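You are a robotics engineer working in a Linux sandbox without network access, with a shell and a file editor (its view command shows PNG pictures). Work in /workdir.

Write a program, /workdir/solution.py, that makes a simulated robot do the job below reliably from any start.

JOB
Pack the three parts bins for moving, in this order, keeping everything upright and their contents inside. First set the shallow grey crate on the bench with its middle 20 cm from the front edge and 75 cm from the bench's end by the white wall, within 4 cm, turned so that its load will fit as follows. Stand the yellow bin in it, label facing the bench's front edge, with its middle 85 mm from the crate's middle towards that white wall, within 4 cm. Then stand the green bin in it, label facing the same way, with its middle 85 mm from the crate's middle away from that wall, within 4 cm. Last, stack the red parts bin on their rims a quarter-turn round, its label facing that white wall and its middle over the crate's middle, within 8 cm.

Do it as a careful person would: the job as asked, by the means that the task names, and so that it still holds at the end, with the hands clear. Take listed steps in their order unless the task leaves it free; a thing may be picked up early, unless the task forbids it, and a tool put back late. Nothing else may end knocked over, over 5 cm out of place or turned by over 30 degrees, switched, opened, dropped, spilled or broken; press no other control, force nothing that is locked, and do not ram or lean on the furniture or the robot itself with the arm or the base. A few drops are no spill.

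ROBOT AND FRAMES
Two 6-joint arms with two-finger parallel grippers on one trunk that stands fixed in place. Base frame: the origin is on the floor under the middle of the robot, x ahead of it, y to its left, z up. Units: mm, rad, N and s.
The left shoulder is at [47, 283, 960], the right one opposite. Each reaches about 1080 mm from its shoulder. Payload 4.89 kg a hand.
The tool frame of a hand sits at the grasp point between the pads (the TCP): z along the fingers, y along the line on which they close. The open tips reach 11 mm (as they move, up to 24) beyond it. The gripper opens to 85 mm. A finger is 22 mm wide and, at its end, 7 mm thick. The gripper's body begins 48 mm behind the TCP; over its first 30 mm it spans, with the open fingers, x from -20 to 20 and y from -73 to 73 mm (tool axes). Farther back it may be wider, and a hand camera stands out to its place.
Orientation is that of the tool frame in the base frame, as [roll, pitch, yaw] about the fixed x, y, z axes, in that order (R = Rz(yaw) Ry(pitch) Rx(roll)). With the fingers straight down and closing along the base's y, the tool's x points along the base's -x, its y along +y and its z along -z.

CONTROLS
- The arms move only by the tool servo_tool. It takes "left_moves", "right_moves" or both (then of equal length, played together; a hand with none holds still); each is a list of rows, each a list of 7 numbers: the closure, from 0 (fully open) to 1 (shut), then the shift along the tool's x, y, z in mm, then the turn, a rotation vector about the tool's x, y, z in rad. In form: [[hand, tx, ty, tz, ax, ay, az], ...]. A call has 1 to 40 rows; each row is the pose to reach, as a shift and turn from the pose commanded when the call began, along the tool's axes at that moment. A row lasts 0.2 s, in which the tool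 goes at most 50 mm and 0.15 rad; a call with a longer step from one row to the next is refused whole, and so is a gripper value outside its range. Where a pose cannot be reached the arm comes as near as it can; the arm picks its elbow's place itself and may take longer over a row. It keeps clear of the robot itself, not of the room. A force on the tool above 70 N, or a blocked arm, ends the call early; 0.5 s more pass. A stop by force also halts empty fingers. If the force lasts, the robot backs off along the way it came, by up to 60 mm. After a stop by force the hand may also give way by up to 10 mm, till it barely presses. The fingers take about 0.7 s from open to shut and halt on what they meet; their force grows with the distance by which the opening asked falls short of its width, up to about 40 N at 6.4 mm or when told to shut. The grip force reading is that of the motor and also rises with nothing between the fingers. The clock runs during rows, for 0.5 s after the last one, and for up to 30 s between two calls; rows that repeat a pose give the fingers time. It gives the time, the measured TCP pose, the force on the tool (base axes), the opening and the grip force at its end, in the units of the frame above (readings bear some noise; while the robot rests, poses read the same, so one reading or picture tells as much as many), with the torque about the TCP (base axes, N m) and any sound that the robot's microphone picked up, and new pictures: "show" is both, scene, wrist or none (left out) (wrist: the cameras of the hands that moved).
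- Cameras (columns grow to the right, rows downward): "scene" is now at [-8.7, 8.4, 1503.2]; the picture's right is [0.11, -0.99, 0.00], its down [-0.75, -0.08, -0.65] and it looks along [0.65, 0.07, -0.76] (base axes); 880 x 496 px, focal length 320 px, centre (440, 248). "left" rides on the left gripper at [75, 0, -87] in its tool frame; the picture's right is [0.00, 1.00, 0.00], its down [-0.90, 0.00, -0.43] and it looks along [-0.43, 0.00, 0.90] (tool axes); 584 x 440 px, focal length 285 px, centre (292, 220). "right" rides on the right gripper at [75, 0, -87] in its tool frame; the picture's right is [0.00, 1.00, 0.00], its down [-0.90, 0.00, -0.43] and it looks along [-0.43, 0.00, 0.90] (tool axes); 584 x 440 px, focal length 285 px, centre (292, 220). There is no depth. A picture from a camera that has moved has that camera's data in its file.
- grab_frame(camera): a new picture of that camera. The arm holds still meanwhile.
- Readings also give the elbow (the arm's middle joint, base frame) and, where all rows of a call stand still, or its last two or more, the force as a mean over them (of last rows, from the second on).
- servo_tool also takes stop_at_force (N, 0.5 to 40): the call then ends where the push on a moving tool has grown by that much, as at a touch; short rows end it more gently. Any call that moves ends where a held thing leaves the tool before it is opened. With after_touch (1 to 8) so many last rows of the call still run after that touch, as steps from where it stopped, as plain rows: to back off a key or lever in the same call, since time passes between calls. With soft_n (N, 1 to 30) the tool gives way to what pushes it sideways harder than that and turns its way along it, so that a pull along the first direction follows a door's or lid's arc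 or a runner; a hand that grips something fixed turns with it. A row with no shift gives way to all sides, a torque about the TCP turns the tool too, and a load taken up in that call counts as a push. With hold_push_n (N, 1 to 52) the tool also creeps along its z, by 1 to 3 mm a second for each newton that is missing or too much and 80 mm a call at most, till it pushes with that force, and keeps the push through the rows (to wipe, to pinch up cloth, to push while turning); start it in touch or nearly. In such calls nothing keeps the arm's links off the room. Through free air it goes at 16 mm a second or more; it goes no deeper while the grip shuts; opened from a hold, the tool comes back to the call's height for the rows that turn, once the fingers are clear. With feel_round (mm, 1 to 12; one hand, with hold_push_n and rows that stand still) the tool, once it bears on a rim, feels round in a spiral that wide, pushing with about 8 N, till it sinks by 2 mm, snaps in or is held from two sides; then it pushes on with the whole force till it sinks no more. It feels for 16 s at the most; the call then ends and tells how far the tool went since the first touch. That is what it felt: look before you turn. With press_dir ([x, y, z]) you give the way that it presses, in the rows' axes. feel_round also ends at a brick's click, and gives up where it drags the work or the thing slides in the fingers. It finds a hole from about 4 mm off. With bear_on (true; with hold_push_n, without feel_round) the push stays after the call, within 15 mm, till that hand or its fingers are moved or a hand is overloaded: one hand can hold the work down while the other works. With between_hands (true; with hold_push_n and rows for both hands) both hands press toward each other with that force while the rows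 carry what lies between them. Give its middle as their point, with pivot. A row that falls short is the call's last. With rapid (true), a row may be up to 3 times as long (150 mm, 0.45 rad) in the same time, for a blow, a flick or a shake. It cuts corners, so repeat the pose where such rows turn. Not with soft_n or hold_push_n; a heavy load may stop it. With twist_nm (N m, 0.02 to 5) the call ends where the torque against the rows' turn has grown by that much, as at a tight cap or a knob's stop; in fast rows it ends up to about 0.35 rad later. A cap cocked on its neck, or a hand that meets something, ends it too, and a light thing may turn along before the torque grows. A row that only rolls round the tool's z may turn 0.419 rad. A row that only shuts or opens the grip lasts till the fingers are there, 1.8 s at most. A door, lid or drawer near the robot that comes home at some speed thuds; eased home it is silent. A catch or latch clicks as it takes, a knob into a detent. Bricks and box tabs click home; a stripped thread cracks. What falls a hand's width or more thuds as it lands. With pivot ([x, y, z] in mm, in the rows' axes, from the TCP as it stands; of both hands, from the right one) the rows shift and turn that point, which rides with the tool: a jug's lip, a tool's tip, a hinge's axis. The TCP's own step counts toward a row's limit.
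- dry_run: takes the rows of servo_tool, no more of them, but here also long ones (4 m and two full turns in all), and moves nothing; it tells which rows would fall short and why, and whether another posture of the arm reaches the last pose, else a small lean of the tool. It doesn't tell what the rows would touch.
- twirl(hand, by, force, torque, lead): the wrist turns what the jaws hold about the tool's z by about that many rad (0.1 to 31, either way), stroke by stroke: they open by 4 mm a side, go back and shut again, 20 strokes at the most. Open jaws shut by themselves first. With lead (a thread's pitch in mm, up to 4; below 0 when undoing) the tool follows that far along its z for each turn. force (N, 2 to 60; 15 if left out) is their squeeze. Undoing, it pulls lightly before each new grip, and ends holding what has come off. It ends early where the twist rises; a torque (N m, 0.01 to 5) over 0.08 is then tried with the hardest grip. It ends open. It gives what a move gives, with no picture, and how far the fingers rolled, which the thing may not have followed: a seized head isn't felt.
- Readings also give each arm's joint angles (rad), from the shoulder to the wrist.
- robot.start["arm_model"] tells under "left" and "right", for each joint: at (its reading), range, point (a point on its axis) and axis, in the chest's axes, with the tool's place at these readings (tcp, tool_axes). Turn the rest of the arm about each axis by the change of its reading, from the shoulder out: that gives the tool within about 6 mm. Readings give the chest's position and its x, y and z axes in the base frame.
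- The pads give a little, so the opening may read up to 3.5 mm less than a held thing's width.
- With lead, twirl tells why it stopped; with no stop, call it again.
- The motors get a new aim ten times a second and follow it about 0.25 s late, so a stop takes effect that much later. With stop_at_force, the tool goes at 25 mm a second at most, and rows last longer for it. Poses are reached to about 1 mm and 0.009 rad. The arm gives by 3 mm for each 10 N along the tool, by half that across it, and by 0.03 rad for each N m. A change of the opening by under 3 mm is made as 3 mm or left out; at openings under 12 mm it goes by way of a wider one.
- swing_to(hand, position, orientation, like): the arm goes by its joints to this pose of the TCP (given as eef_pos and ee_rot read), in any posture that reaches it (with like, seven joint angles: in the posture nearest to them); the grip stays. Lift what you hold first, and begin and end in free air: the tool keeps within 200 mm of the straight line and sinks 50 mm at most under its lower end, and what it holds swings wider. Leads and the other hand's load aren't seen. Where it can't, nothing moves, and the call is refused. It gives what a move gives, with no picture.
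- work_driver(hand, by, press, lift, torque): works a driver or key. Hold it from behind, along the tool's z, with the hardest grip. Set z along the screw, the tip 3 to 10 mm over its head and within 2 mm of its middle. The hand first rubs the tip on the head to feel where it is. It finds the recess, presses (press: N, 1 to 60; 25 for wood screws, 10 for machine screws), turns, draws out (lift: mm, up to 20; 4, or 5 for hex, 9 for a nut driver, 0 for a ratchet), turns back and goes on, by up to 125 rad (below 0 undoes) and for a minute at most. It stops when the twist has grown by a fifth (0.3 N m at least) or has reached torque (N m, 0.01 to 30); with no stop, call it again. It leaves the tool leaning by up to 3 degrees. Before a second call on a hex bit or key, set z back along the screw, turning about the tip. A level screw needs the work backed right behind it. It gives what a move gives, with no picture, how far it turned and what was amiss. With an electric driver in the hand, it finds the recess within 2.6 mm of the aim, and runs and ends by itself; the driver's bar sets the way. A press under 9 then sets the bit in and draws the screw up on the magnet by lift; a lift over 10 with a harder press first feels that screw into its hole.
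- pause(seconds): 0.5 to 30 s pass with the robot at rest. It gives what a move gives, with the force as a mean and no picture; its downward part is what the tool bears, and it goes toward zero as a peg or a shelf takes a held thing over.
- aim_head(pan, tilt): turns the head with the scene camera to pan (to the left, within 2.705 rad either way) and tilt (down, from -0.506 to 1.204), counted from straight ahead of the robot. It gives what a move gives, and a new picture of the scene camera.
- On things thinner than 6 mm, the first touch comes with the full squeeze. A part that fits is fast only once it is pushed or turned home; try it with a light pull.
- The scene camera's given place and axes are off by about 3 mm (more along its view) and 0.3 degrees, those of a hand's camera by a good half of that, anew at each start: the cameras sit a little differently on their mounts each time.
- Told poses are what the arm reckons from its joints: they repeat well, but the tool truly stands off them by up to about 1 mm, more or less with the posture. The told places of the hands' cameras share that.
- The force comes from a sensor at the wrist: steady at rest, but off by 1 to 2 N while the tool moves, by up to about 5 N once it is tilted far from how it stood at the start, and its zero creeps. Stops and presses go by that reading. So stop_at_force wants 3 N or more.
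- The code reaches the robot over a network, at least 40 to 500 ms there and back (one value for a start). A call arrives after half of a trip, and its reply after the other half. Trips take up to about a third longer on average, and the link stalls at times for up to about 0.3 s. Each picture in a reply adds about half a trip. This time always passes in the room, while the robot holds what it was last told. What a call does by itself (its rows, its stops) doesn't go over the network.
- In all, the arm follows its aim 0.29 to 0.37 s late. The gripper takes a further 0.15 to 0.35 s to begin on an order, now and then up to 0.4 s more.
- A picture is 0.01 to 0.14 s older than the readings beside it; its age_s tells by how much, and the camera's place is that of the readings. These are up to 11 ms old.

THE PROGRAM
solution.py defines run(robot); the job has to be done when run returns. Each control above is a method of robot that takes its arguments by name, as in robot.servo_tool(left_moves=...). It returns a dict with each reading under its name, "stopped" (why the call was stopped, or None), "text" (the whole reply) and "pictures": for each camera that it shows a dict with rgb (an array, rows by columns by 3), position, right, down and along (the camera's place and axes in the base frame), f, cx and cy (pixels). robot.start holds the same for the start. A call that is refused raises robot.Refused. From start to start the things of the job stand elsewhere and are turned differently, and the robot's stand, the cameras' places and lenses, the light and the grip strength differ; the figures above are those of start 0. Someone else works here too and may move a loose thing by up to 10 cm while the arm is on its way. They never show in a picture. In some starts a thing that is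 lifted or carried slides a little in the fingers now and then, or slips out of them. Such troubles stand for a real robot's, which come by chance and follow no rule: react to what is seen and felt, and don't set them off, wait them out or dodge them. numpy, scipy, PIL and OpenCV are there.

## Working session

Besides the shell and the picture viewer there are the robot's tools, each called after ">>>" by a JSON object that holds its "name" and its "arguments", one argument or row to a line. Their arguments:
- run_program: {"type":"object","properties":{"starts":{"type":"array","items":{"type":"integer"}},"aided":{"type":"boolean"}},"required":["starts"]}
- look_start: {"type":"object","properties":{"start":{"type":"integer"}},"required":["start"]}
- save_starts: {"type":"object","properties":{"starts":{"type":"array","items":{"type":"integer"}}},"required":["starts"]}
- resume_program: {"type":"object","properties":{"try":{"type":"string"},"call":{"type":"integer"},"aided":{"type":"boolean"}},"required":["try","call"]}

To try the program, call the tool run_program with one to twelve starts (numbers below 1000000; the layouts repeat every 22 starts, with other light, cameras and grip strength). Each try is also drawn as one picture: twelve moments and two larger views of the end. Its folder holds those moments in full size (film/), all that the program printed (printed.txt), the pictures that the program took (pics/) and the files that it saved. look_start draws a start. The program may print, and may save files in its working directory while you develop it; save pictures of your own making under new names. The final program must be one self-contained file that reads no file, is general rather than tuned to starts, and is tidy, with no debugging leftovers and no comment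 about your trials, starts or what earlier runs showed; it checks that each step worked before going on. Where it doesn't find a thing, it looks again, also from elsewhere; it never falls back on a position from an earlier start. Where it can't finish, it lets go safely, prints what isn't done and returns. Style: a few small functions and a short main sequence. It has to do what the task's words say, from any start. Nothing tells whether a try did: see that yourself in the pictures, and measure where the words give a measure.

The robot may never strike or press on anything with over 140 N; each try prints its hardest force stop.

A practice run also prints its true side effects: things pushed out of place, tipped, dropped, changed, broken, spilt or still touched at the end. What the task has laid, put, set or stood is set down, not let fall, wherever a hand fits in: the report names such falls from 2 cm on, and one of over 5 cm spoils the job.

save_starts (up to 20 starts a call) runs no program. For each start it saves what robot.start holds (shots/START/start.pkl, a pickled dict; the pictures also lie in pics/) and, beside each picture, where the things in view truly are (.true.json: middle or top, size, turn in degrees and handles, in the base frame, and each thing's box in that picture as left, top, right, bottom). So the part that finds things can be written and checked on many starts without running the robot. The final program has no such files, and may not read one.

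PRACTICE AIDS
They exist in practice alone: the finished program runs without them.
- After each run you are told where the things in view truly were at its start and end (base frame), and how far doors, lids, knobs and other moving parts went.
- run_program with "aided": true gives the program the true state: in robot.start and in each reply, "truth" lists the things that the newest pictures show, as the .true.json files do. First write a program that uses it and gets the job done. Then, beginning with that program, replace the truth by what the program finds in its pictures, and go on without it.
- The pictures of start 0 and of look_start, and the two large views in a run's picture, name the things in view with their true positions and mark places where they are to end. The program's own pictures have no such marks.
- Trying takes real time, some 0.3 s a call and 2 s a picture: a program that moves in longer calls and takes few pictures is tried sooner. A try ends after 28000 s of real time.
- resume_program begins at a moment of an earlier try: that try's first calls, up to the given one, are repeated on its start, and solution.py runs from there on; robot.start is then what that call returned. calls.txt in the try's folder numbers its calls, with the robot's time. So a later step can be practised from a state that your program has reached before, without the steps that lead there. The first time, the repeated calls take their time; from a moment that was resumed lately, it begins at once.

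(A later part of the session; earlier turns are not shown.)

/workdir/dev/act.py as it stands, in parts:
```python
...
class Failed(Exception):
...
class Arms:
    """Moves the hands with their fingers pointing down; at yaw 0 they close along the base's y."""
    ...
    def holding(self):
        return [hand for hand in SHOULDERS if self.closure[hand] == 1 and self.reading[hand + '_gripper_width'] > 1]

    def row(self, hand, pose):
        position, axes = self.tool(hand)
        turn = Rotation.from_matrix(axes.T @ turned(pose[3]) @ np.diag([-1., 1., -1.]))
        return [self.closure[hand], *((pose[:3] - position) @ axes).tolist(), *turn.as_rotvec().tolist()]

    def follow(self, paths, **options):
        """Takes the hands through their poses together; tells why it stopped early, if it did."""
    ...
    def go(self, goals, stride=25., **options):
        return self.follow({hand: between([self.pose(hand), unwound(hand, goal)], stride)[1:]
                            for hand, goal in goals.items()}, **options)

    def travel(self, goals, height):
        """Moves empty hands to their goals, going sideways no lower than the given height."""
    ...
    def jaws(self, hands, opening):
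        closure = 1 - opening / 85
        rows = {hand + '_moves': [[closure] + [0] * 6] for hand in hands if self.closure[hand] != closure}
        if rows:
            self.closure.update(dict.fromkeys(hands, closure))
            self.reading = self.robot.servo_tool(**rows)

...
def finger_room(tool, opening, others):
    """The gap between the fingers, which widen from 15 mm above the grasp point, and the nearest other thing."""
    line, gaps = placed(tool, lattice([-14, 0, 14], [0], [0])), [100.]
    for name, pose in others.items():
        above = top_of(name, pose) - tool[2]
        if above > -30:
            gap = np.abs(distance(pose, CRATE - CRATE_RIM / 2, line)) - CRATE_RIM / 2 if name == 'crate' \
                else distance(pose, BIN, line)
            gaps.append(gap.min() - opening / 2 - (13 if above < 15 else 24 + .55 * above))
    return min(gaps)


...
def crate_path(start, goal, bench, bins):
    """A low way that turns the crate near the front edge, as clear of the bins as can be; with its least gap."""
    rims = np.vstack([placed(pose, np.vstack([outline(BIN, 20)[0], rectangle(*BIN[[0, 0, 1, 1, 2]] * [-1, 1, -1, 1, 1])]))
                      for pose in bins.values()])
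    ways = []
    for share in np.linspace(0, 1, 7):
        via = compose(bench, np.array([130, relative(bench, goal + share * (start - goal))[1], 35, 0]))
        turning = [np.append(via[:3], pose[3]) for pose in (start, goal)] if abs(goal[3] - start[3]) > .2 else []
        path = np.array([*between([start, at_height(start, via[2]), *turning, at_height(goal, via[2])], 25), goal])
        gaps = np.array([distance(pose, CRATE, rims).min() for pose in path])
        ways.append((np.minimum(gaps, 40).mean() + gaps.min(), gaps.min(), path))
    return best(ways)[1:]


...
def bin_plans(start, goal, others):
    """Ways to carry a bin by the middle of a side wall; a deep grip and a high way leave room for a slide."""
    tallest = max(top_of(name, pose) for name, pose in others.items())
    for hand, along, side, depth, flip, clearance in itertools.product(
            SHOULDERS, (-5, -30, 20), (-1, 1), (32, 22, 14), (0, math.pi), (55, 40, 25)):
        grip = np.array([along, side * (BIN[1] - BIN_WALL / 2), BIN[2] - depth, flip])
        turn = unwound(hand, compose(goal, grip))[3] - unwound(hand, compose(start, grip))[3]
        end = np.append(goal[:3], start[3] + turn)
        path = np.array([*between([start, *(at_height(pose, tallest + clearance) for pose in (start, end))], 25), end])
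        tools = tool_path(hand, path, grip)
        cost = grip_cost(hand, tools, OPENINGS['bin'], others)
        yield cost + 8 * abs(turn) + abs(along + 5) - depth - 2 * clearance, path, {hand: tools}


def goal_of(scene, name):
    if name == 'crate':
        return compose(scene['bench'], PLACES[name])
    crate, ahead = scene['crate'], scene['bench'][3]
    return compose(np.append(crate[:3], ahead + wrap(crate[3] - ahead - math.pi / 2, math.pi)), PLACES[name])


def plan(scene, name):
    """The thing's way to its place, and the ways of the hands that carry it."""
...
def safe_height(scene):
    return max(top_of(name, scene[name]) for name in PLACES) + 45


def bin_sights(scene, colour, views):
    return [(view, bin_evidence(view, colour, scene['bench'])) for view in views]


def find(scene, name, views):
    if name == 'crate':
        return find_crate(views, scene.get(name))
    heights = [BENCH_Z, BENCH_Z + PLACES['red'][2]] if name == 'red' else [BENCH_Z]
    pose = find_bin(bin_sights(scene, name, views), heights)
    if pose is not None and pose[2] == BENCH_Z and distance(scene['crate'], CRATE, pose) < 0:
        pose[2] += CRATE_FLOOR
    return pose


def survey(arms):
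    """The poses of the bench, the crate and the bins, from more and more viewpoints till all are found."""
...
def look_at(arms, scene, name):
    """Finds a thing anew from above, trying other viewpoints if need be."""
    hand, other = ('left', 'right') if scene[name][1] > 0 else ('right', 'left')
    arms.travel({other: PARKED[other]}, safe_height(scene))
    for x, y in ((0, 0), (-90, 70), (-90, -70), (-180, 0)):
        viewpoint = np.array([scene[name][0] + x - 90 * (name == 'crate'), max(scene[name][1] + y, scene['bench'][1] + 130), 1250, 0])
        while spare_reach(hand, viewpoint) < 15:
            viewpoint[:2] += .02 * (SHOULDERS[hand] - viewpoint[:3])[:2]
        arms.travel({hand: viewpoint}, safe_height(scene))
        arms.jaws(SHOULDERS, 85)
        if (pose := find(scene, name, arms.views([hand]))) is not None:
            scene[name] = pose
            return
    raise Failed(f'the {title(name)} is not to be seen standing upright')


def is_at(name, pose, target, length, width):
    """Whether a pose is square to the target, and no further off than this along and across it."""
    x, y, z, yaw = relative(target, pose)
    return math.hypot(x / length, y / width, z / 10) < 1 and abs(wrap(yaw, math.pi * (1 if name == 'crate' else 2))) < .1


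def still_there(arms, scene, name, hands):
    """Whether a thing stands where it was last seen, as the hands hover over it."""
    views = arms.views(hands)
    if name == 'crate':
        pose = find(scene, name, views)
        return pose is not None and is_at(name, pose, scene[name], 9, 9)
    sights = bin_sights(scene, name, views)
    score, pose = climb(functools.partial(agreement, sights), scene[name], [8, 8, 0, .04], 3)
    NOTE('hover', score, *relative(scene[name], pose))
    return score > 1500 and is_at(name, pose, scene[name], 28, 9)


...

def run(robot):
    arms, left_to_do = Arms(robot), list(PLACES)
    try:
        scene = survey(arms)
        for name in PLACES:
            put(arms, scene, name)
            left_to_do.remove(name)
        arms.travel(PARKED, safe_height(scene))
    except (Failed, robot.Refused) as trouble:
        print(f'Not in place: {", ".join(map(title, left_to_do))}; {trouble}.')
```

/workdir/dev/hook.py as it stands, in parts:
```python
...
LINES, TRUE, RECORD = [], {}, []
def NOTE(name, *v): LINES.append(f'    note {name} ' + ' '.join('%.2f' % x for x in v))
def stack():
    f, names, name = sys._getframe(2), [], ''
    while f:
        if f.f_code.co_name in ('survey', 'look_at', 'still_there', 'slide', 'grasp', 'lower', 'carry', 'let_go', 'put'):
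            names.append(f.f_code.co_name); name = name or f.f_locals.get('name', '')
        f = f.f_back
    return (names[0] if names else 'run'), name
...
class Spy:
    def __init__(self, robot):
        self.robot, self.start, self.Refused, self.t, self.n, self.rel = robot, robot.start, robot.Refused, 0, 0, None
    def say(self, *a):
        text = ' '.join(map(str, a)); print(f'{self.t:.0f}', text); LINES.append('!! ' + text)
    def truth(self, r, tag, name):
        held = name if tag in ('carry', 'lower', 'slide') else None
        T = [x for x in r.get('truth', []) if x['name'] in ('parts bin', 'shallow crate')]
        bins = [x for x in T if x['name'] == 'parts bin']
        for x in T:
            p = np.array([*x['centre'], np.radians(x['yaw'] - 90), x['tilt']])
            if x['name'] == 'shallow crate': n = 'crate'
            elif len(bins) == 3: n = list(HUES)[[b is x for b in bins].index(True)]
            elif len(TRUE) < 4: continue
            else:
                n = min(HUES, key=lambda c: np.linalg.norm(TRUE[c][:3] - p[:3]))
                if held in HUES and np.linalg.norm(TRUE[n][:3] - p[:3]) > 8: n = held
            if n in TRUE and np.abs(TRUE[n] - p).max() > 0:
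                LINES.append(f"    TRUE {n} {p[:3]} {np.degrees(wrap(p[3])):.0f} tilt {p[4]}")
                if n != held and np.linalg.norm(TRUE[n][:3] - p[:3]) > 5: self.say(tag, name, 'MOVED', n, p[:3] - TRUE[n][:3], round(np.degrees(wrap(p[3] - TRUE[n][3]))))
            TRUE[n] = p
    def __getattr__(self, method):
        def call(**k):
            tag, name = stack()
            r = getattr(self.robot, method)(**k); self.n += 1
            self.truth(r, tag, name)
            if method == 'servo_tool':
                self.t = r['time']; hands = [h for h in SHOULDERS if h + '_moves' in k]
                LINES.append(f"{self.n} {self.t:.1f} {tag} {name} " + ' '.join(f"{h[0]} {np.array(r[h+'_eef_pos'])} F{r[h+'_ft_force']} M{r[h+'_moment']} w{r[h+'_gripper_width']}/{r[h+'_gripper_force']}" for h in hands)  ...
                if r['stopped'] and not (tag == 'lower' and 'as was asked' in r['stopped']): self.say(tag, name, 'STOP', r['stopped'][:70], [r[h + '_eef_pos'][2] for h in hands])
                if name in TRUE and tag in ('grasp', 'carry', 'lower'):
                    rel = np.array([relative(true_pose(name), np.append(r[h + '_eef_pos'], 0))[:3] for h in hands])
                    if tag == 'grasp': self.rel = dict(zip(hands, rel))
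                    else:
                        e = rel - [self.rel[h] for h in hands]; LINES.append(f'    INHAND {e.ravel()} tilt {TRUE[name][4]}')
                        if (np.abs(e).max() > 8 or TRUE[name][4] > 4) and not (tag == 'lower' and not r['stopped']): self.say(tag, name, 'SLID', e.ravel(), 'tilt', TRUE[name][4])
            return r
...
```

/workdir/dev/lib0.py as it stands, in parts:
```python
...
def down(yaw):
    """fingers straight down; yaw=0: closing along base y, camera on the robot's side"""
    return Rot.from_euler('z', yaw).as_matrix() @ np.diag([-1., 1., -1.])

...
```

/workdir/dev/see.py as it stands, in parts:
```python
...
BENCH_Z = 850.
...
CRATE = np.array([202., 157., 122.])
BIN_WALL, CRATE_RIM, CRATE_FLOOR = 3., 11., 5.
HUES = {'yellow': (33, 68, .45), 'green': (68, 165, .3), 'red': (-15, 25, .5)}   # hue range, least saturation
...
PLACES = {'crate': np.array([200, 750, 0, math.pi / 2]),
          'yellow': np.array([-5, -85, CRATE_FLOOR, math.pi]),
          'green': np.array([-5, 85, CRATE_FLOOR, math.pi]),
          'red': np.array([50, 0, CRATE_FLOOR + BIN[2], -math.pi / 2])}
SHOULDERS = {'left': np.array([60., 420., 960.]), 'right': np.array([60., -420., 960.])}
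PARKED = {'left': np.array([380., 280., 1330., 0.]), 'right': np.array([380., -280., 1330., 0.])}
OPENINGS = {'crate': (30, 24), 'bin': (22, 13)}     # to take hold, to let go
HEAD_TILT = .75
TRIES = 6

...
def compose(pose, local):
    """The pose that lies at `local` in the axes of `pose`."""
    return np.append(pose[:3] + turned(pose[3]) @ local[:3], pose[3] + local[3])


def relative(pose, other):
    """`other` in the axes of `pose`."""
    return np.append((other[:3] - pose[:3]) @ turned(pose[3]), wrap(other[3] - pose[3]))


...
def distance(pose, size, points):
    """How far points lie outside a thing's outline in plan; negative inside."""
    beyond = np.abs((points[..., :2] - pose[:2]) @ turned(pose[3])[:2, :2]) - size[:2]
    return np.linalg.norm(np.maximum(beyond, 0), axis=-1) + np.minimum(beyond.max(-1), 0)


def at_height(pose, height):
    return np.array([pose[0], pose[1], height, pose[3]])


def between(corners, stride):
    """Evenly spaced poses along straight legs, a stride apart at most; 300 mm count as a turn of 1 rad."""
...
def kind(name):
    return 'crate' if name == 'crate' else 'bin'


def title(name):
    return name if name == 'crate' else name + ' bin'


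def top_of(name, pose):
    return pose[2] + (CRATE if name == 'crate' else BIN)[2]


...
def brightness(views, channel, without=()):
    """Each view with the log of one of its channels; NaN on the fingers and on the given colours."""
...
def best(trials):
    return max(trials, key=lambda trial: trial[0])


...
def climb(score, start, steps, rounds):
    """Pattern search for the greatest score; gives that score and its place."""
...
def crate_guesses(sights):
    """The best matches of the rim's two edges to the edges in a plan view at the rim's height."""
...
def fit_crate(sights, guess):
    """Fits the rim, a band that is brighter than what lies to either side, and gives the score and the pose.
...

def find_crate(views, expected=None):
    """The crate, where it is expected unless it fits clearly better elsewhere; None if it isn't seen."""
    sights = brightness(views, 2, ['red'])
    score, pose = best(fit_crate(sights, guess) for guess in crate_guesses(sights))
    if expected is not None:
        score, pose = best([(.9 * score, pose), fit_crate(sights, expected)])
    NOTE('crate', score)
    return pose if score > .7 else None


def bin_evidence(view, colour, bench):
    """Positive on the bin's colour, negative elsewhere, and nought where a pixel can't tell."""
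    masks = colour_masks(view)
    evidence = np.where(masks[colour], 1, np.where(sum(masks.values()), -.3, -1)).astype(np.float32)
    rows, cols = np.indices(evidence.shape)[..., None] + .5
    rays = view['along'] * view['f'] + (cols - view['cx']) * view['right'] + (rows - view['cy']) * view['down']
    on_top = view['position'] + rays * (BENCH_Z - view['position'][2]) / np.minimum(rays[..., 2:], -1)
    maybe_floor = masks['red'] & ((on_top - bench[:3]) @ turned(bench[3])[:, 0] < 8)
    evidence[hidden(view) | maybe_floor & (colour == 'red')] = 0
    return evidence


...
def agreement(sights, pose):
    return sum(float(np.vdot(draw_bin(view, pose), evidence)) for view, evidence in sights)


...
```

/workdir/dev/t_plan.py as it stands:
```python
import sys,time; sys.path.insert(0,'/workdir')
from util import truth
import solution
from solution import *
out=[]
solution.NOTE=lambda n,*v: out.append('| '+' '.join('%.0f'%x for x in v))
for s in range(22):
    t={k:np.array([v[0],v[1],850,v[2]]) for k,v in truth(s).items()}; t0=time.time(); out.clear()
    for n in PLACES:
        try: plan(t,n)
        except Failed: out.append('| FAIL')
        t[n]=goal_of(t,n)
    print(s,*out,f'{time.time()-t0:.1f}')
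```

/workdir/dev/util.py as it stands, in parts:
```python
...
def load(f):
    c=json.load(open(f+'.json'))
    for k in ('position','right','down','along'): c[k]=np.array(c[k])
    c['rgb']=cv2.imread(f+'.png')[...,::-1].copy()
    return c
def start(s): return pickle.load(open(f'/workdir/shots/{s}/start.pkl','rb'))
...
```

```bash
cd /workdir/dev && python3 - <<'EOF'
s=open('see.py').read()
a=s.index('def find_crate('); b=s.index('def bin_evidence')
s=s[:a]+'''def find_crate(views, least):
    """The crate, wherever it stands on the bench; None if no fit scores at least this much."""
    sights = brightness(views, 2, ['red'])
    score, pose = best(fit_crate(sights, guess) for guess in crate_guesses(sights))
    NOTE('crate', score)
    return pose if score > least else None


'''+s[b:]
s=s.replace("HEAD_TILT = .75\n","LIGHTEST = {'crate': 6., 'bin': 2.2}                # N; a hand that bears less has not lifted it\nFIRST_LIFT = np.array([0, 0, 35., 0])\nHEAD_TILT = .75\n")
open('see.py','w').write(s)
s=open('act.py').read()
s=s.replace("find_crate(views, scene.get(name))","find_crate(views, 1.3)")
s=s.replace("(13 if above < 15 else 24 + .55 * above))","(13 if above < 15 else min(24 + .55 * above, 62)))")
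s=s.replace('''        via = compose(bench, np.array([130, relative(bench, goal + share * (start - goal))[1], 35, 0]))
        turning = [np.append(via[:3], pose[3]) for pose in (start, goal)] if abs(goal[3] - start[3]) > .2 else []
        path = np.array([*between([start, at_height(start, via[2]), *turning, at_height(goal, via[2])], 25), goal])
''','''        via = compose(bench, np.array([130, relative(bench, goal + share * (start - goal))[1], 0, 0]))
        turning = [np.append(via[:3], pose[3]) for pose in (start, goal)] if abs(goal[3] - start[3]) > .2 else []
        path = np.array([start, *between([start, *turning, goal], 25) + FIRST_LIFT, goal])
''')
s=s.replace('''        path = np.array([*between([start, *(at_height(pose, tallest + clearance) for pose in (start, end))], 25), end])
''','''        aloft = [at_height(pose, max(tallest + clearance, start[2] + FIRST_LIFT[2])) for pose in (start, end)]
        path = np.array([start, *between([start + FIRST_LIFT, *aloft], 25), end])
''')
s=s.replace('''    def row(self''','''    def load(self, hands):
        return -sum(self.reading[hand + '_ft_force'][2] for hand in hands)

    def row(self''')
a=s.index('def still_there(')
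s=s[:a]+'''def crate_still_there(scene, views, slack):
    pose = find_crate(views, .7)
    return pose is not None and is_at('crate', pose, scene['crate'], slack, slack)


def bin_still_there(scene, colour, views):
    fit = functools.partial(agreement, bin_sights(scene, colour, views))
    score, pose = climb(fit, scene[colour], [8, 8, 0, .04], 3)
    NOTE('hover', score, *relative(scene[colour], pose))
    return score > 1500 and is_at(colour, pose, scene[colour], 22, 9)


def slide(scene, colour, view, pose):
    """How far a bin that should hang at this pose has slid along the wall by which it is held."""
    sights = bin_sights(scene, colour, [view])
    _, shift = climb(lambda shift: agreement(sights, compose(pose, shift)), np.zeros(4), [8, 0, 8, 0], 3)
    NOTE('slide', *shift)
    return compose(pose, shift * [abs(shift[0]) > 15, 0, 0, 0]) - pose


# ---------------------------------------------------------------- handling

def stage(tools, index):
    return {hand: way[index] for hand, way in tools.items()}


def pick_up(arms, scene, name, tools):
    """Comes down astride the wall, grips it and lifts a little; tells whether the thing hangs in the hands."""
    clear, hover = safe_height(scene), top_of(name, scene[name]) + 45
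    arms.travel({hand: PARKED[hand] for hand in SHOULDERS if hand not in tools}, clear)
    arms.travel({hand: at_height(way[0], hover) for hand, way in tools.items()}, clear)
    arms.jaws(tools, OPENINGS[kind(name)][0])
    views = arms.views(tools)
    if not (crate_still_there(scene, views, 9) if name == 'crate' else bin_still_there(scene, name, views)):
        return False
    if arms.go(stage(tools, 0), stop_at_force=8):
        return False
    empty, wall = arms.load(tools), CRATE_RIM if name == 'crate' else BIN_WALL
    arms.jaws(tools, 0)
    return (all(-2 < arms.reading[hand + '_gripper_width'] - wall < 4 for hand in tools)
            and not arms.go(stage(tools, 1), 9) and arms.load(tools) - empty > LIGHTEST[kind(name)])


def lower(arms, targets):
    """Takes the load over its place and down till it bears; tells whether it got all the way down."""
    targets = {hand: targets[hand] for hand in arms.holding()}
    if arms.go({hand: at_height(pose, arms.pose(hand)[2]) for hand, pose in targets.items()}):
        targets = {hand: at_height(arms.pose(hand), targets[hand][2]) for hand in arms.holding()}
    arms.go({hand: pose - [0, 0, 8, 0] for hand, pose in targets.items()}, stop_at_force=9)
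    return all(arms.pose(hand)[2] < targets[hand][2] + 45 for hand in arms.holding())


def carry(arms, scene, name, path, tools):
    """Carries the lifted thing to its place and sets it down; tells whether it got there."""
    if arms.follow({hand: way[2:-1] for hand, way in tools.items()}):
        return False
    if name == 'crate':
        return lower(arms, stage(tools, -1))
    views = arms.views(tools)
    if not crate_still_there(scene, views, 25):
        return False
    shift = slide(scene, name, views[0], path[-2])
    if lower(arms, {hand: way[-1] - shift for hand, way in tools.items()}):
        return True
    arms.go(stage(tools, -2))
    return False


def let_go(arms, opening, height):
    """Opens any shut fingers a little and draws the hands up to this height."""
    arms.jaws([hand for hand in SHOULDERS if arms.closure[hand] == 1], opening)
    arms.go({hand: at_height(arms.pose(hand), height) for hand in SHOULDERS if arms.pose(hand)[2] < height - 4}, 15)


def move(arms, scene, name):
    """One try at taking a thing to its place.  If that fails, a bin goes back and the crate straight down."""
    path, tools = plan(scene, name)
    if pick_up(arms, scene, name, tools) and carry(arms, scene, name, path, tools):
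        scene[name] = path[-1]
    elif name == 'crate':
        lower(arms, {hand: at_height(arms.pose(hand), way[0, 2]) for hand, way in tools.items()})
    else:
        lower(arms, stage(tools, 0))
    let_go(arms, OPENINGS[kind(name)][1], top_of(name, scene[name]) + 35)


def put(arms, scene, name, slack=18):
    """Moves a thing till it is seen standing in its place, and the crate still in its own."""
    for tries_left in range(TRIES, -1, -1):
        look_at(arms, scene, name)
        if is_at(name, scene[name], goal_of(scene, name), slack, slack):
            return
        if tries_left:
            move(arms, scene, name)
            if name != 'crate':
                put(arms, scene, 'crate', slack=25)
    raise Failed(f'the {title(name)} did not get to its place in {TRIES} tries')


def give_up(arms):
    """Sets down whatever is held, straight below, and lets go of it."""
    lower(arms, {hand: at_height(arms.pose(hand), BENCH_Z + 85) for hand in SHOULDERS})
    let_go(arms, OPENINGS['crate'][1], min(arms.pose(hand)[2] for hand in SHOULDERS) + 65)


def run(robot):
    arms, to_do = Arms(robot), list(PLACES)
    try:
        scene = survey(arms)
        for name in PLACES:
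            put(arms, scene, name)
            to_do.remove(name)
        arms.travel(PARKED, safe_height(scene))
    except (Failed, robot.Refused) as trouble:
        print(f'Not done: {", ".join(map(title, to_do)) or "parking the arms"}; {trouble}.')
        give_up(arms)
'''
s=s.replace('''    score, pose = best(fit_crate''','''    score, pose = best(fit_crate''')
s=s.replace('''        if (pose := find(scene, name, arms.views([hand]))) is not None:
            scene[name] = pose
            return
''','''        if (pose := find(scene, name, arms.views([hand]))) is not None:
            packed = [c for c in HUES if name == 'crate' and distance(scene[name], CRATE, scene[c]) < -40]
            scene[name] = pose
            scene.update({colour: goal_of(scene, colour) for colour in packed})
            return
''')
open('act.py','w').write(s)
s=open('hook.py').read()
s=s.replace("'still_there', 'slide', 'grasp', 'lower', 'carry', 'let_go', 'put')","'pick_up', 'lower', 'carry', 'let_go', 'move', 'put')")
s=s.replace("held = name if tag in ('carry', 'lower', 'slide') else None","held = name if tag in ('carry', 'lower') or tag == 'pick_up' and self.shut else None")
s=s.replace("            self.truth(r, tag, name)\n","            was = self.shut\n            if method == 'servo_tool': self.shut = any(k[x][0][0] == 1 for x in k if x.endswith('_moves'))\n            self.truth(r, tag, name)\n")
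s=s.replace("self.n, self.rel = robot, robot.start, robot.Refused, 0, 0, None","self.n, self.rel, self.shut = robot, robot.start, robot.Refused, 0, 0, None, False")
s=s.replace("tag in ('grasp', 'carry', 'lower'):","tag in ('pick_up', 'carry', 'lower'):").replace("if tag == 'grasp': self.rel = dict(zip(hands, rel))","if not was: self.rel = dict(zip(hands, rel)); self.last = 0")
s=s.replace("if (np.abs(e).max() > 8 or TRUE[name][4] > 4) and not (tag == 'lower' and not r['stopped']): self.say(tag, name, 'SLID', e.ravel(), 'tilt', TRUE[name][4])","if np.abs(e).max() > self.last + 7 or TRUE[name][4] > 5: self.say(tag, name, 'SLID', e.ravel(), 'tilt', TRUE[name][4]); self.last = np.abs(e).max()")
s=s.replace("def run(robot):\n    global SPY","""_move, _pick, _carry = move, pick_up, carry
FAKE, FAKED, RNG = False, set(), None
def move(arms, scene, name):
    if FAKE and name not in FAKED:
        FAKED.add(name); a, d = RNG.uniform(0, 6.3), RNG.choice([15, 25, 40, 70, 100])
        shift = np.array([d * math.cos(a), d * math.sin(a), 0, RNG.choice([0, 0, .2, -.2])]); SPY.say('FAKE', name, shift)
        old = scene[name]; scene[name] = old + shift
        try: plan(scene, name)
        except Failed: scene[name] = old
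    _move(arms, scene, name)
def pick_up(arms, scene, name, tools):
    ok = _pick(arms, scene, name, tools)
    if not ok: SPY.say('pick failed', name, 'z', [round(arms.pose(h)[2]) for h in tools])
    return ok
def carry(arms, scene, name, path, tools):
    ok = _carry(arms, scene, name, path, tools)
    if not ok: SPY.say('carry failed', name)
    return ok
def run(robot):
    global SPY, RNG
    RNG = np.random.default_rng(int(robot.start['left_eef_pos'][0] * 10))""")
s=s.replace("def run(robot):\n    global SPY, RNG","def run(robot):\n    global SPY, RNG")
open('hook.py','w').write(s)
EOF
cat see.py act.py hook.py | sed 's/^FAKE, FAKED, RNG = False/FAKE, FAKED, RNG = True/' > ../solution.py; python3 t_plan.py | awk '{print $1,$3,$NF}' | xargs; python3 t_plan.py | grep -c FAIL
```

```text
0 45 0.7 1 70 0.8 2 78 0.8 3 45 0.7 4 29 0.7 5 78 0.8 6 25 0.8 7 25 0.8 8 25 0.8 9 70 0.7 10 29 0.8 11 45 0.7 12 70 0.8 13 78 0.8 14 25 0.9 15 45 0.8 16 24 0.9 17 45 0.9 18 45 0.9 19 45 0.8 20 70 0.8 21 45 0.8
0
```

>>> {"name": "run_program", "arguments": {
  "starts": [88,89,90,91,92,93,94,95],
  "aided": true
}}

```text
start 88: the program ran to its end; ended at 283 s after 172 calls; force stops 0; side effects: none; picture: runs/010_start88/film.png
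truly, at the start (base frame, mm): shallow crate middle [715.0, 230.0, 911.0], turned -90.0 degrees; finishing end top [800.0, 100.0, 850.0], turned -90.0 degrees; parts bin middle [640.0, -300.0, 912.0], turned -90.0 degrees; parts bin middle [604.0, 581.0, 912.0], turned -28.0 degrees; parts bin middle [643.0, -504.0, 912.0], turned -81.0 degrees
truly, at the end (base frame, mm): shallow crate middle [700.0, 52.0, 911.0], turned 0.0 degrees; finishing end top [800.0, 100.0, 850.0], turned -90.0 degrees; parts bin middle [700.0, -37.0, 917.0], turned -91.0 degrees; parts bin middle [698.0, 136.0, 917.0], turned -90.0 degrees; parts bin middle [753.0, 47.0, 1042.0], turned -1.0 degrees
truly, parts that move: top drawer unit drawer slides from 0 (shut) to 375 (open) mm: 0 at the start, 0 to 0 on the way, 0 at the end; second drawer unit drawer slides from 0 (shut) to 375 (open) mm: 0 at the start, 0 to 0 on the way, 0 at the end
8 FAKE crate [-31.8  62.4   0.    0.2]
16 pick failed crate z [1017, 1017]
42 carry crate STOP stopped in row 10 (right hand): the held thing left the tool; the comm [993.0, 995.9]
42 carry crate SLID [ 1.2  4.5 16.9 -5.6  9.8 19.6] tilt 5.0
42 carry failed crate
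68 pick_up crate SLID [-2.7  0.4 18.  -3.5 -1.4 14.9] tilt 4.0
73 carry crate SLID [-2.3 -6.5 12.2 -3.2 -7.  20. ] tilt 6.0
77 let_go crate MOVED crate [  0.   3. -17.] 1
93 FAKE yellow [-27.6  29.    0.    0.2]
98 pick failed yellow z [1020]
160 FAKE green [39.9 -2.1  0.   0.2]
165 pick failed green z [1020]
223 FAKE red [-25.   -0.5   0.   -0.2]
228 pick failed red z [1019]
258 carry red SLID [0.4 1.3 9.6] tilt 2.0

start 89: the program ran to its end; ended at 257 s after 152 calls; force stops 0; side effects: none; picture: runs/010_start89/film.png
truly, at the start (base frame, mm): shallow crate middle [765.0, 180.0, 911.0], turned -90.0 degrees; finishing end top [850.0, 50.0, 850.0], turned -90.0 degrees; parts bin middle [665.0, -330.0, 912.0], turned 107.0 degrees; parts bin middle [693.0, 439.0, 912.0], turned 91.0 degrees; parts bin middle [712.0, -609.0, 912.0], turned -19.0 degrees
truly, at the end (base frame, mm): shallow crate middle [748.0, -16.0, 911.0], turned 0.0 degrees; finishing end top [850.0, 50.0, 850.0], turned -90.0 degrees; parts bin middle [750.0, -99.0, 917.0], turned -90.0 degrees; parts bin middle [728.0, 71.0, 917.0], turned -90.0 degrees; parts bin middle [795.0, -14.0, 1042.0], turned 0.0 degrees
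truly, parts that move: top drawer unit drawer slides from 0 (shut) to 375 (open) mm: 0 at the start, 0 to 0 on the way, 0 at the end; second drawer unit drawer slides from 0 (shut) to 375 (open) mm: 0 at the start, 0 to 0 on the way, 0 at the end
18 FAKE crate [ 54.4 -83.9   0.    0. ]
25 pick failed crate z [1017, 1016]
72 FAKE yellow [11.  10.2  0.   0. ]
123 FAKE green [ 18.  -67.7   0.    0. ]
128 pick failed green z [1020]
202 FAKE red [ 10.3 -10.9   0.    0. ]
208 pick failed red z [1020]

start 90: the program ran to its end; ended at 282 s after 156 calls; force stops 0; side effects: none; picture: runs/010_start90/film.png
truly, at the start (base frame, mm): shallow crate middle [765.0, 230.0, 911.0], turned -90.0 degrees; finishing end top [850.0, 100.0, 850.0], turned -90.0 degrees; parts bin middle [690.0, -300.0, 912.0], turned -90.0 degrees; parts bin middle [680.0, 679.0, 912.0], turned -76.0 degrees; parts bin middle [711.0, -519.0, 912.0], turned 168.0 degrees
truly, at the end (base frame, mm): shallow crate middle [749.0, 42.0, 911.0], turned 0.0 degrees; finishing end top [850.0, 100.0, 850.0], turned -90.0 degrees; parts bin middle [742.0, -43.0, 917.0], turned -90.0 degrees; parts bin middle [743.0, 127.0, 917.0], turned -90.0 degrees; parts bin middle [802.0, 41.0, 1042.0], turned -1.0 degrees
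truly, parts that move: top drawer unit drawer slides from 0 (shut) to 375 (open) mm: 0 at the start, 0 to 0 on the way, 0 at the end; blow gun trigger turns from 0 (shut) to 12 (open) degrees: -0 at the start, -0 to -0 on the way, -0 at the end
9 FAKE crate [14.7 -3.1  0.   0. ]
16 pick failed crate z [1017, 1018]
45 carry crate SLID [-0.6  1.1  2.6 -0.4 -1.1  8.3] tilt 2.0
71 FAKE yellow [25.  -0.6  0.   0. ]
76 pick failed yellow z [1020]
109 carry yellow SLID [-2.   0.4  9.9] tilt 4.0
146 FAKE green [-29.1 -63.7   0.    0. ]
152 pick failed green z [1019]
212 FAKE red [-24.8  -3.5   0.    0.2]
219 pick failed red z [1019]
253 carry red SLID [0.2 1.  7.5] tilt 3.0

start 91: the program ran to its end; ended at 275 s after 156 calls; force stops 0; side effects: none; picture: runs/010_start91/film.png
truly, at the start (base frame, mm): shallow crate middle [715.0, 230.0, 911.0], turned -90.0 degrees; finishing end top [800.0, 100.0, 850.0], turned -90.0 degrees; parts bin middle [640.0, -300.0, 912.0], turned -90.0 degrees; parts bin middle [617.0, 604.0, 912.0], turned 60.0 degrees; parts bin middle [637.0, -476.0, 912.0], turned -83.0 degrees
truly, at the end (base frame, mm): shallow crate middle [698.0, 47.0, 911.0], turned 0.0 degrees; finishing end top [800.0, 100.0, 850.0], turned -90.0 degrees; parts bin middle [690.0, -40.0, 917.0], turned -91.0 degrees; parts bin middle [697.0, 132.0, 917.0], turned -90.0 degrees; parts bin middle [749.0, 41.0, 1042.0], turned 0.0 degrees
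truly, parts that move: blow gun trigger turns from 0 (shut) to 12 (open) degrees: -0 at the start, -0 to -0 on the way, -0 at the end; top drawer unit drawer slides from 0 (shut) to 375 (open) mm: 0 at the start, 0 to 0 on the way, 0 at the end
8 FAKE crate [60.1 79.9  0.   0.2]
16 pick failed crate z [1017, 1016]
70 FAKE yellow [  3.6 -39.8   0.    0. ]
75 pick failed yellow z [1020]
143 FAKE green [15.   0.5  0.  -0.2]
151 pick failed green z [1021]
213 FAKE red [-23.6   8.2   0.    0. ]
218 pick failed red z [1020]

start 92: the program ran to its end; ended at 284 s after 154 calls; force stops 0; side effects: none; picture: runs/010_start92/film.png
truly, at the start (base frame, mm): shallow crate middle [715.0, 180.0, 911.0], turned -90.0 degrees; finishing end top [800.0, 50.0, 850.0], turned -90.0 degrees; parts bin middle [640.0, -350.0, 912.0], turned -90.0 degrees; parts bin middle [683.0, 472.0, 912.0], turned -3.0 degrees; parts bin middle [608.0, -607.0, 912.0], turned 80.0 degrees
truly, at the end (base frame, mm): shallow crate middle [696.0, 2.0, 911.0], turned 0.0 degrees; finishing end top [800.0, 50.0, 850.0], turned -90.0 degrees; parts bin middle [693.0, -81.0, 917.0], turned -89.0 degrees; parts bin middle [687.0, 91.0, 917.0], turned -89.0 degrees; parts bin middle [745.0, 5.0, 1042.0], turned 1.0 degrees
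truly, parts that move: top drawer unit drawer slides from 0 (shut) to 375 (open) mm: 0 at the start, 0 to 0 on the way, 0 at the end; second drawer unit drawer slides from 0 (shut) to 375 (open) mm: 0 at the start, 0 to 0 on the way, 0 at the end
9 FAKE crate [-69.8  -5.9   0.    0. ]
16 pick failed crate z [1016, 1017]
72 FAKE yellow [12.1 -8.8  0.   0.2]
78 pick failed yellow z [1020]
149 FAKE green [-46.3  88.6   0.   -0.2]
156 pick failed green z [1020]
216 FAKE red [-13.3   7.    0.    0. ]
221 pick failed red z [1019]

start 93: the program ran to its end; ended at 329 s after 162 calls; force stops 0; side effects: none; picture: runs/010_start93/film.png
truly, at the start (base frame, mm): shallow crate middle [765.0, 230.0, 911.0], turned -90.0 degrees; finishing end top [850.0, 100.0, 850.0], turned -90.0 degrees; parts bin middle [671.0, -281.0, 912.0], turned -91.0 degrees; parts bin middle [671.0, 575.0, 912.0], turned -72.0 degrees; parts bin middle [663.0, -576.0, 912.0], turned 142.0 degrees; bolt middle [605.0, -288.0, 863.0], turned -83.0 degrees
truly, at the end (base frame, mm): shallow crate middle [745.0, 49.0, 911.0], turned 0.0 degrees; finishing end top [850.0, 100.0, 850.0], turned -90.0 degrees; parts bin middle [742.0, -35.0, 917.0], turned -90.0 degrees; parts bin middle [738.0, 136.0, 917.0], turned -90.0 degrees; parts bin middle [795.0, 52.0, 1042.0], turned 0.0 degrees
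truly, parts that move: top drawer unit drawer slides from 0 (shut) to 375 (open) mm: 0 at the start, 0 to 0 on the way, 0 at the end; blow gun trigger turns from 0 (shut) to 12 (open) degrees: -0 at the start, -0 to -0 on the way, -0 at the end
23 FAKE crate [-66.6 -74.6   0.    0.2]
31 pick failed crate z [1017, 1018]
94 FAKE yellow [10.3 10.9  0.   0. ]
100 pick failed yellow z [1020]
176 FAKE green [14.7  3.1  0.   0.2]
182 pick failed green z [1020]
250 FAKE red [ -2.4 -14.8   0.   -0.2]
257 pick failed red z [1020]

start 94: the program ran to its end; ended at 258 s after 155 calls; force stops 0; side effects: none; picture: runs/010_start94/film.png
truly, at the start (base frame, mm): shallow crate middle [665.0, 230.0, 911.0], turned -90.0 degrees; finishing end top [750.0, 100.0, 850.0], turned -90.0 degrees; parts bin middle [590.0, -300.0, 912.0], turned -90.0 degrees; parts bin middle [625.0, 666.0, 912.0], turned -11.0 degrees; parts bin middle [548.0, -569.0, 912.0], turned 60.0 degrees
truly, at the end (base frame, mm): shallow crate middle [647.0, 43.0, 911.0], turned 0.0 degrees; finishing end top [750.0, 100.0, 850.0], turned -90.0 degrees; parts bin middle [645.0, -40.0, 917.0], turned -90.0 degrees; parts bin middle [644.0, 130.0, 917.0], turned -90.0 degrees; parts bin middle [701.0, 49.0, 1042.0], turned 0.0 degrees
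truly, parts that move: top drawer unit drawer slides from 0 (shut) to 375 (open) mm: 0 at the start, 0 to 0 on the way, 0 at the end; blow gun trigger turns from 0 (shut) to 12 (open) degrees: -0 at the start, -0 to -0 on the way, -0 at the end
8 FAKE crate [ 14.  -37.5   0.   -0.2]
15 pick failed crate z [1017, 1016]
66 FAKE yellow [ 25.7 -30.7   0.    0.2]
70 pick failed yellow z [1020]
135 FAKE green [ 9.7 23.   0.   0.2]
140 pick failed green z [1020]
197 FAKE red [  3.9 -14.5   0.    0.2]
202 pick failed red z [1020]

start 95: the program ran to its end; ended at 258 s after 155 calls; force stops 0; side effects: none; picture: runs/010_start95/film.png
truly, at the start (base frame, mm): shallow crate middle [665.0, 230.0, 911.0], turned -90.0 degrees; finishing end top [750.0, 100.0, 850.0], turned -90.0 degrees; parts bin middle [590.0, -300.0, 912.0], turned -90.0 degrees; parts bin middle [566.0, 624.0, 912.0], turned -67.0 degrees; parts bin middle [540.0, -547.0, 912.0], turned 6.0 degrees; eye bolt middle [508.0, 591.0, 858.0], turned -59.0 degrees; resin bracket middle [795.0, 490.0, 870.0], turned -114.0 degrees; eye bolt middle [566.0, 624.0, 858.0], turned -67.0 degrees
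truly, at the end (base frame, mm): shallow crate middle [646.0, 48.0, 911.0], turned 0.0 degrees; finishing end top [750.0, 100.0, 850.0], turned -90.0 degrees; parts bin middle [644.0, -40.0, 917.0], turned -90.0 degrees; parts bin middle [644.0, 131.0, 917.0], turned -90.0 degrees; parts bin middle [698.0, 47.0, 1042.0], turned 0.0 degrees
truly, parts that move: top drawer unit drawer slides from 0 (shut) to 375 (open) mm: 0 at the start, 0 to 0 on the way, 0 at the end; blow gun trigger turns from 0 (shut) to 12 (open) degrees: -0 at the start, -0 to -0 on the way, -0 at the end
8 FAKE crate [ -8.7 -23.4   0.   -0.2]
15 pick failed crate z [1017, 1017]
68 FAKE yellow [  7.  -24.    0.   -0.2]
72 pick failed yellow z [1021]
134 FAKE green [-41.4 -56.4   0.    0.2]
140 pick failed green z [1020]
194 FAKE red [20.1 14.8  0.   0. ]
200 pick failed red z [1021]
```

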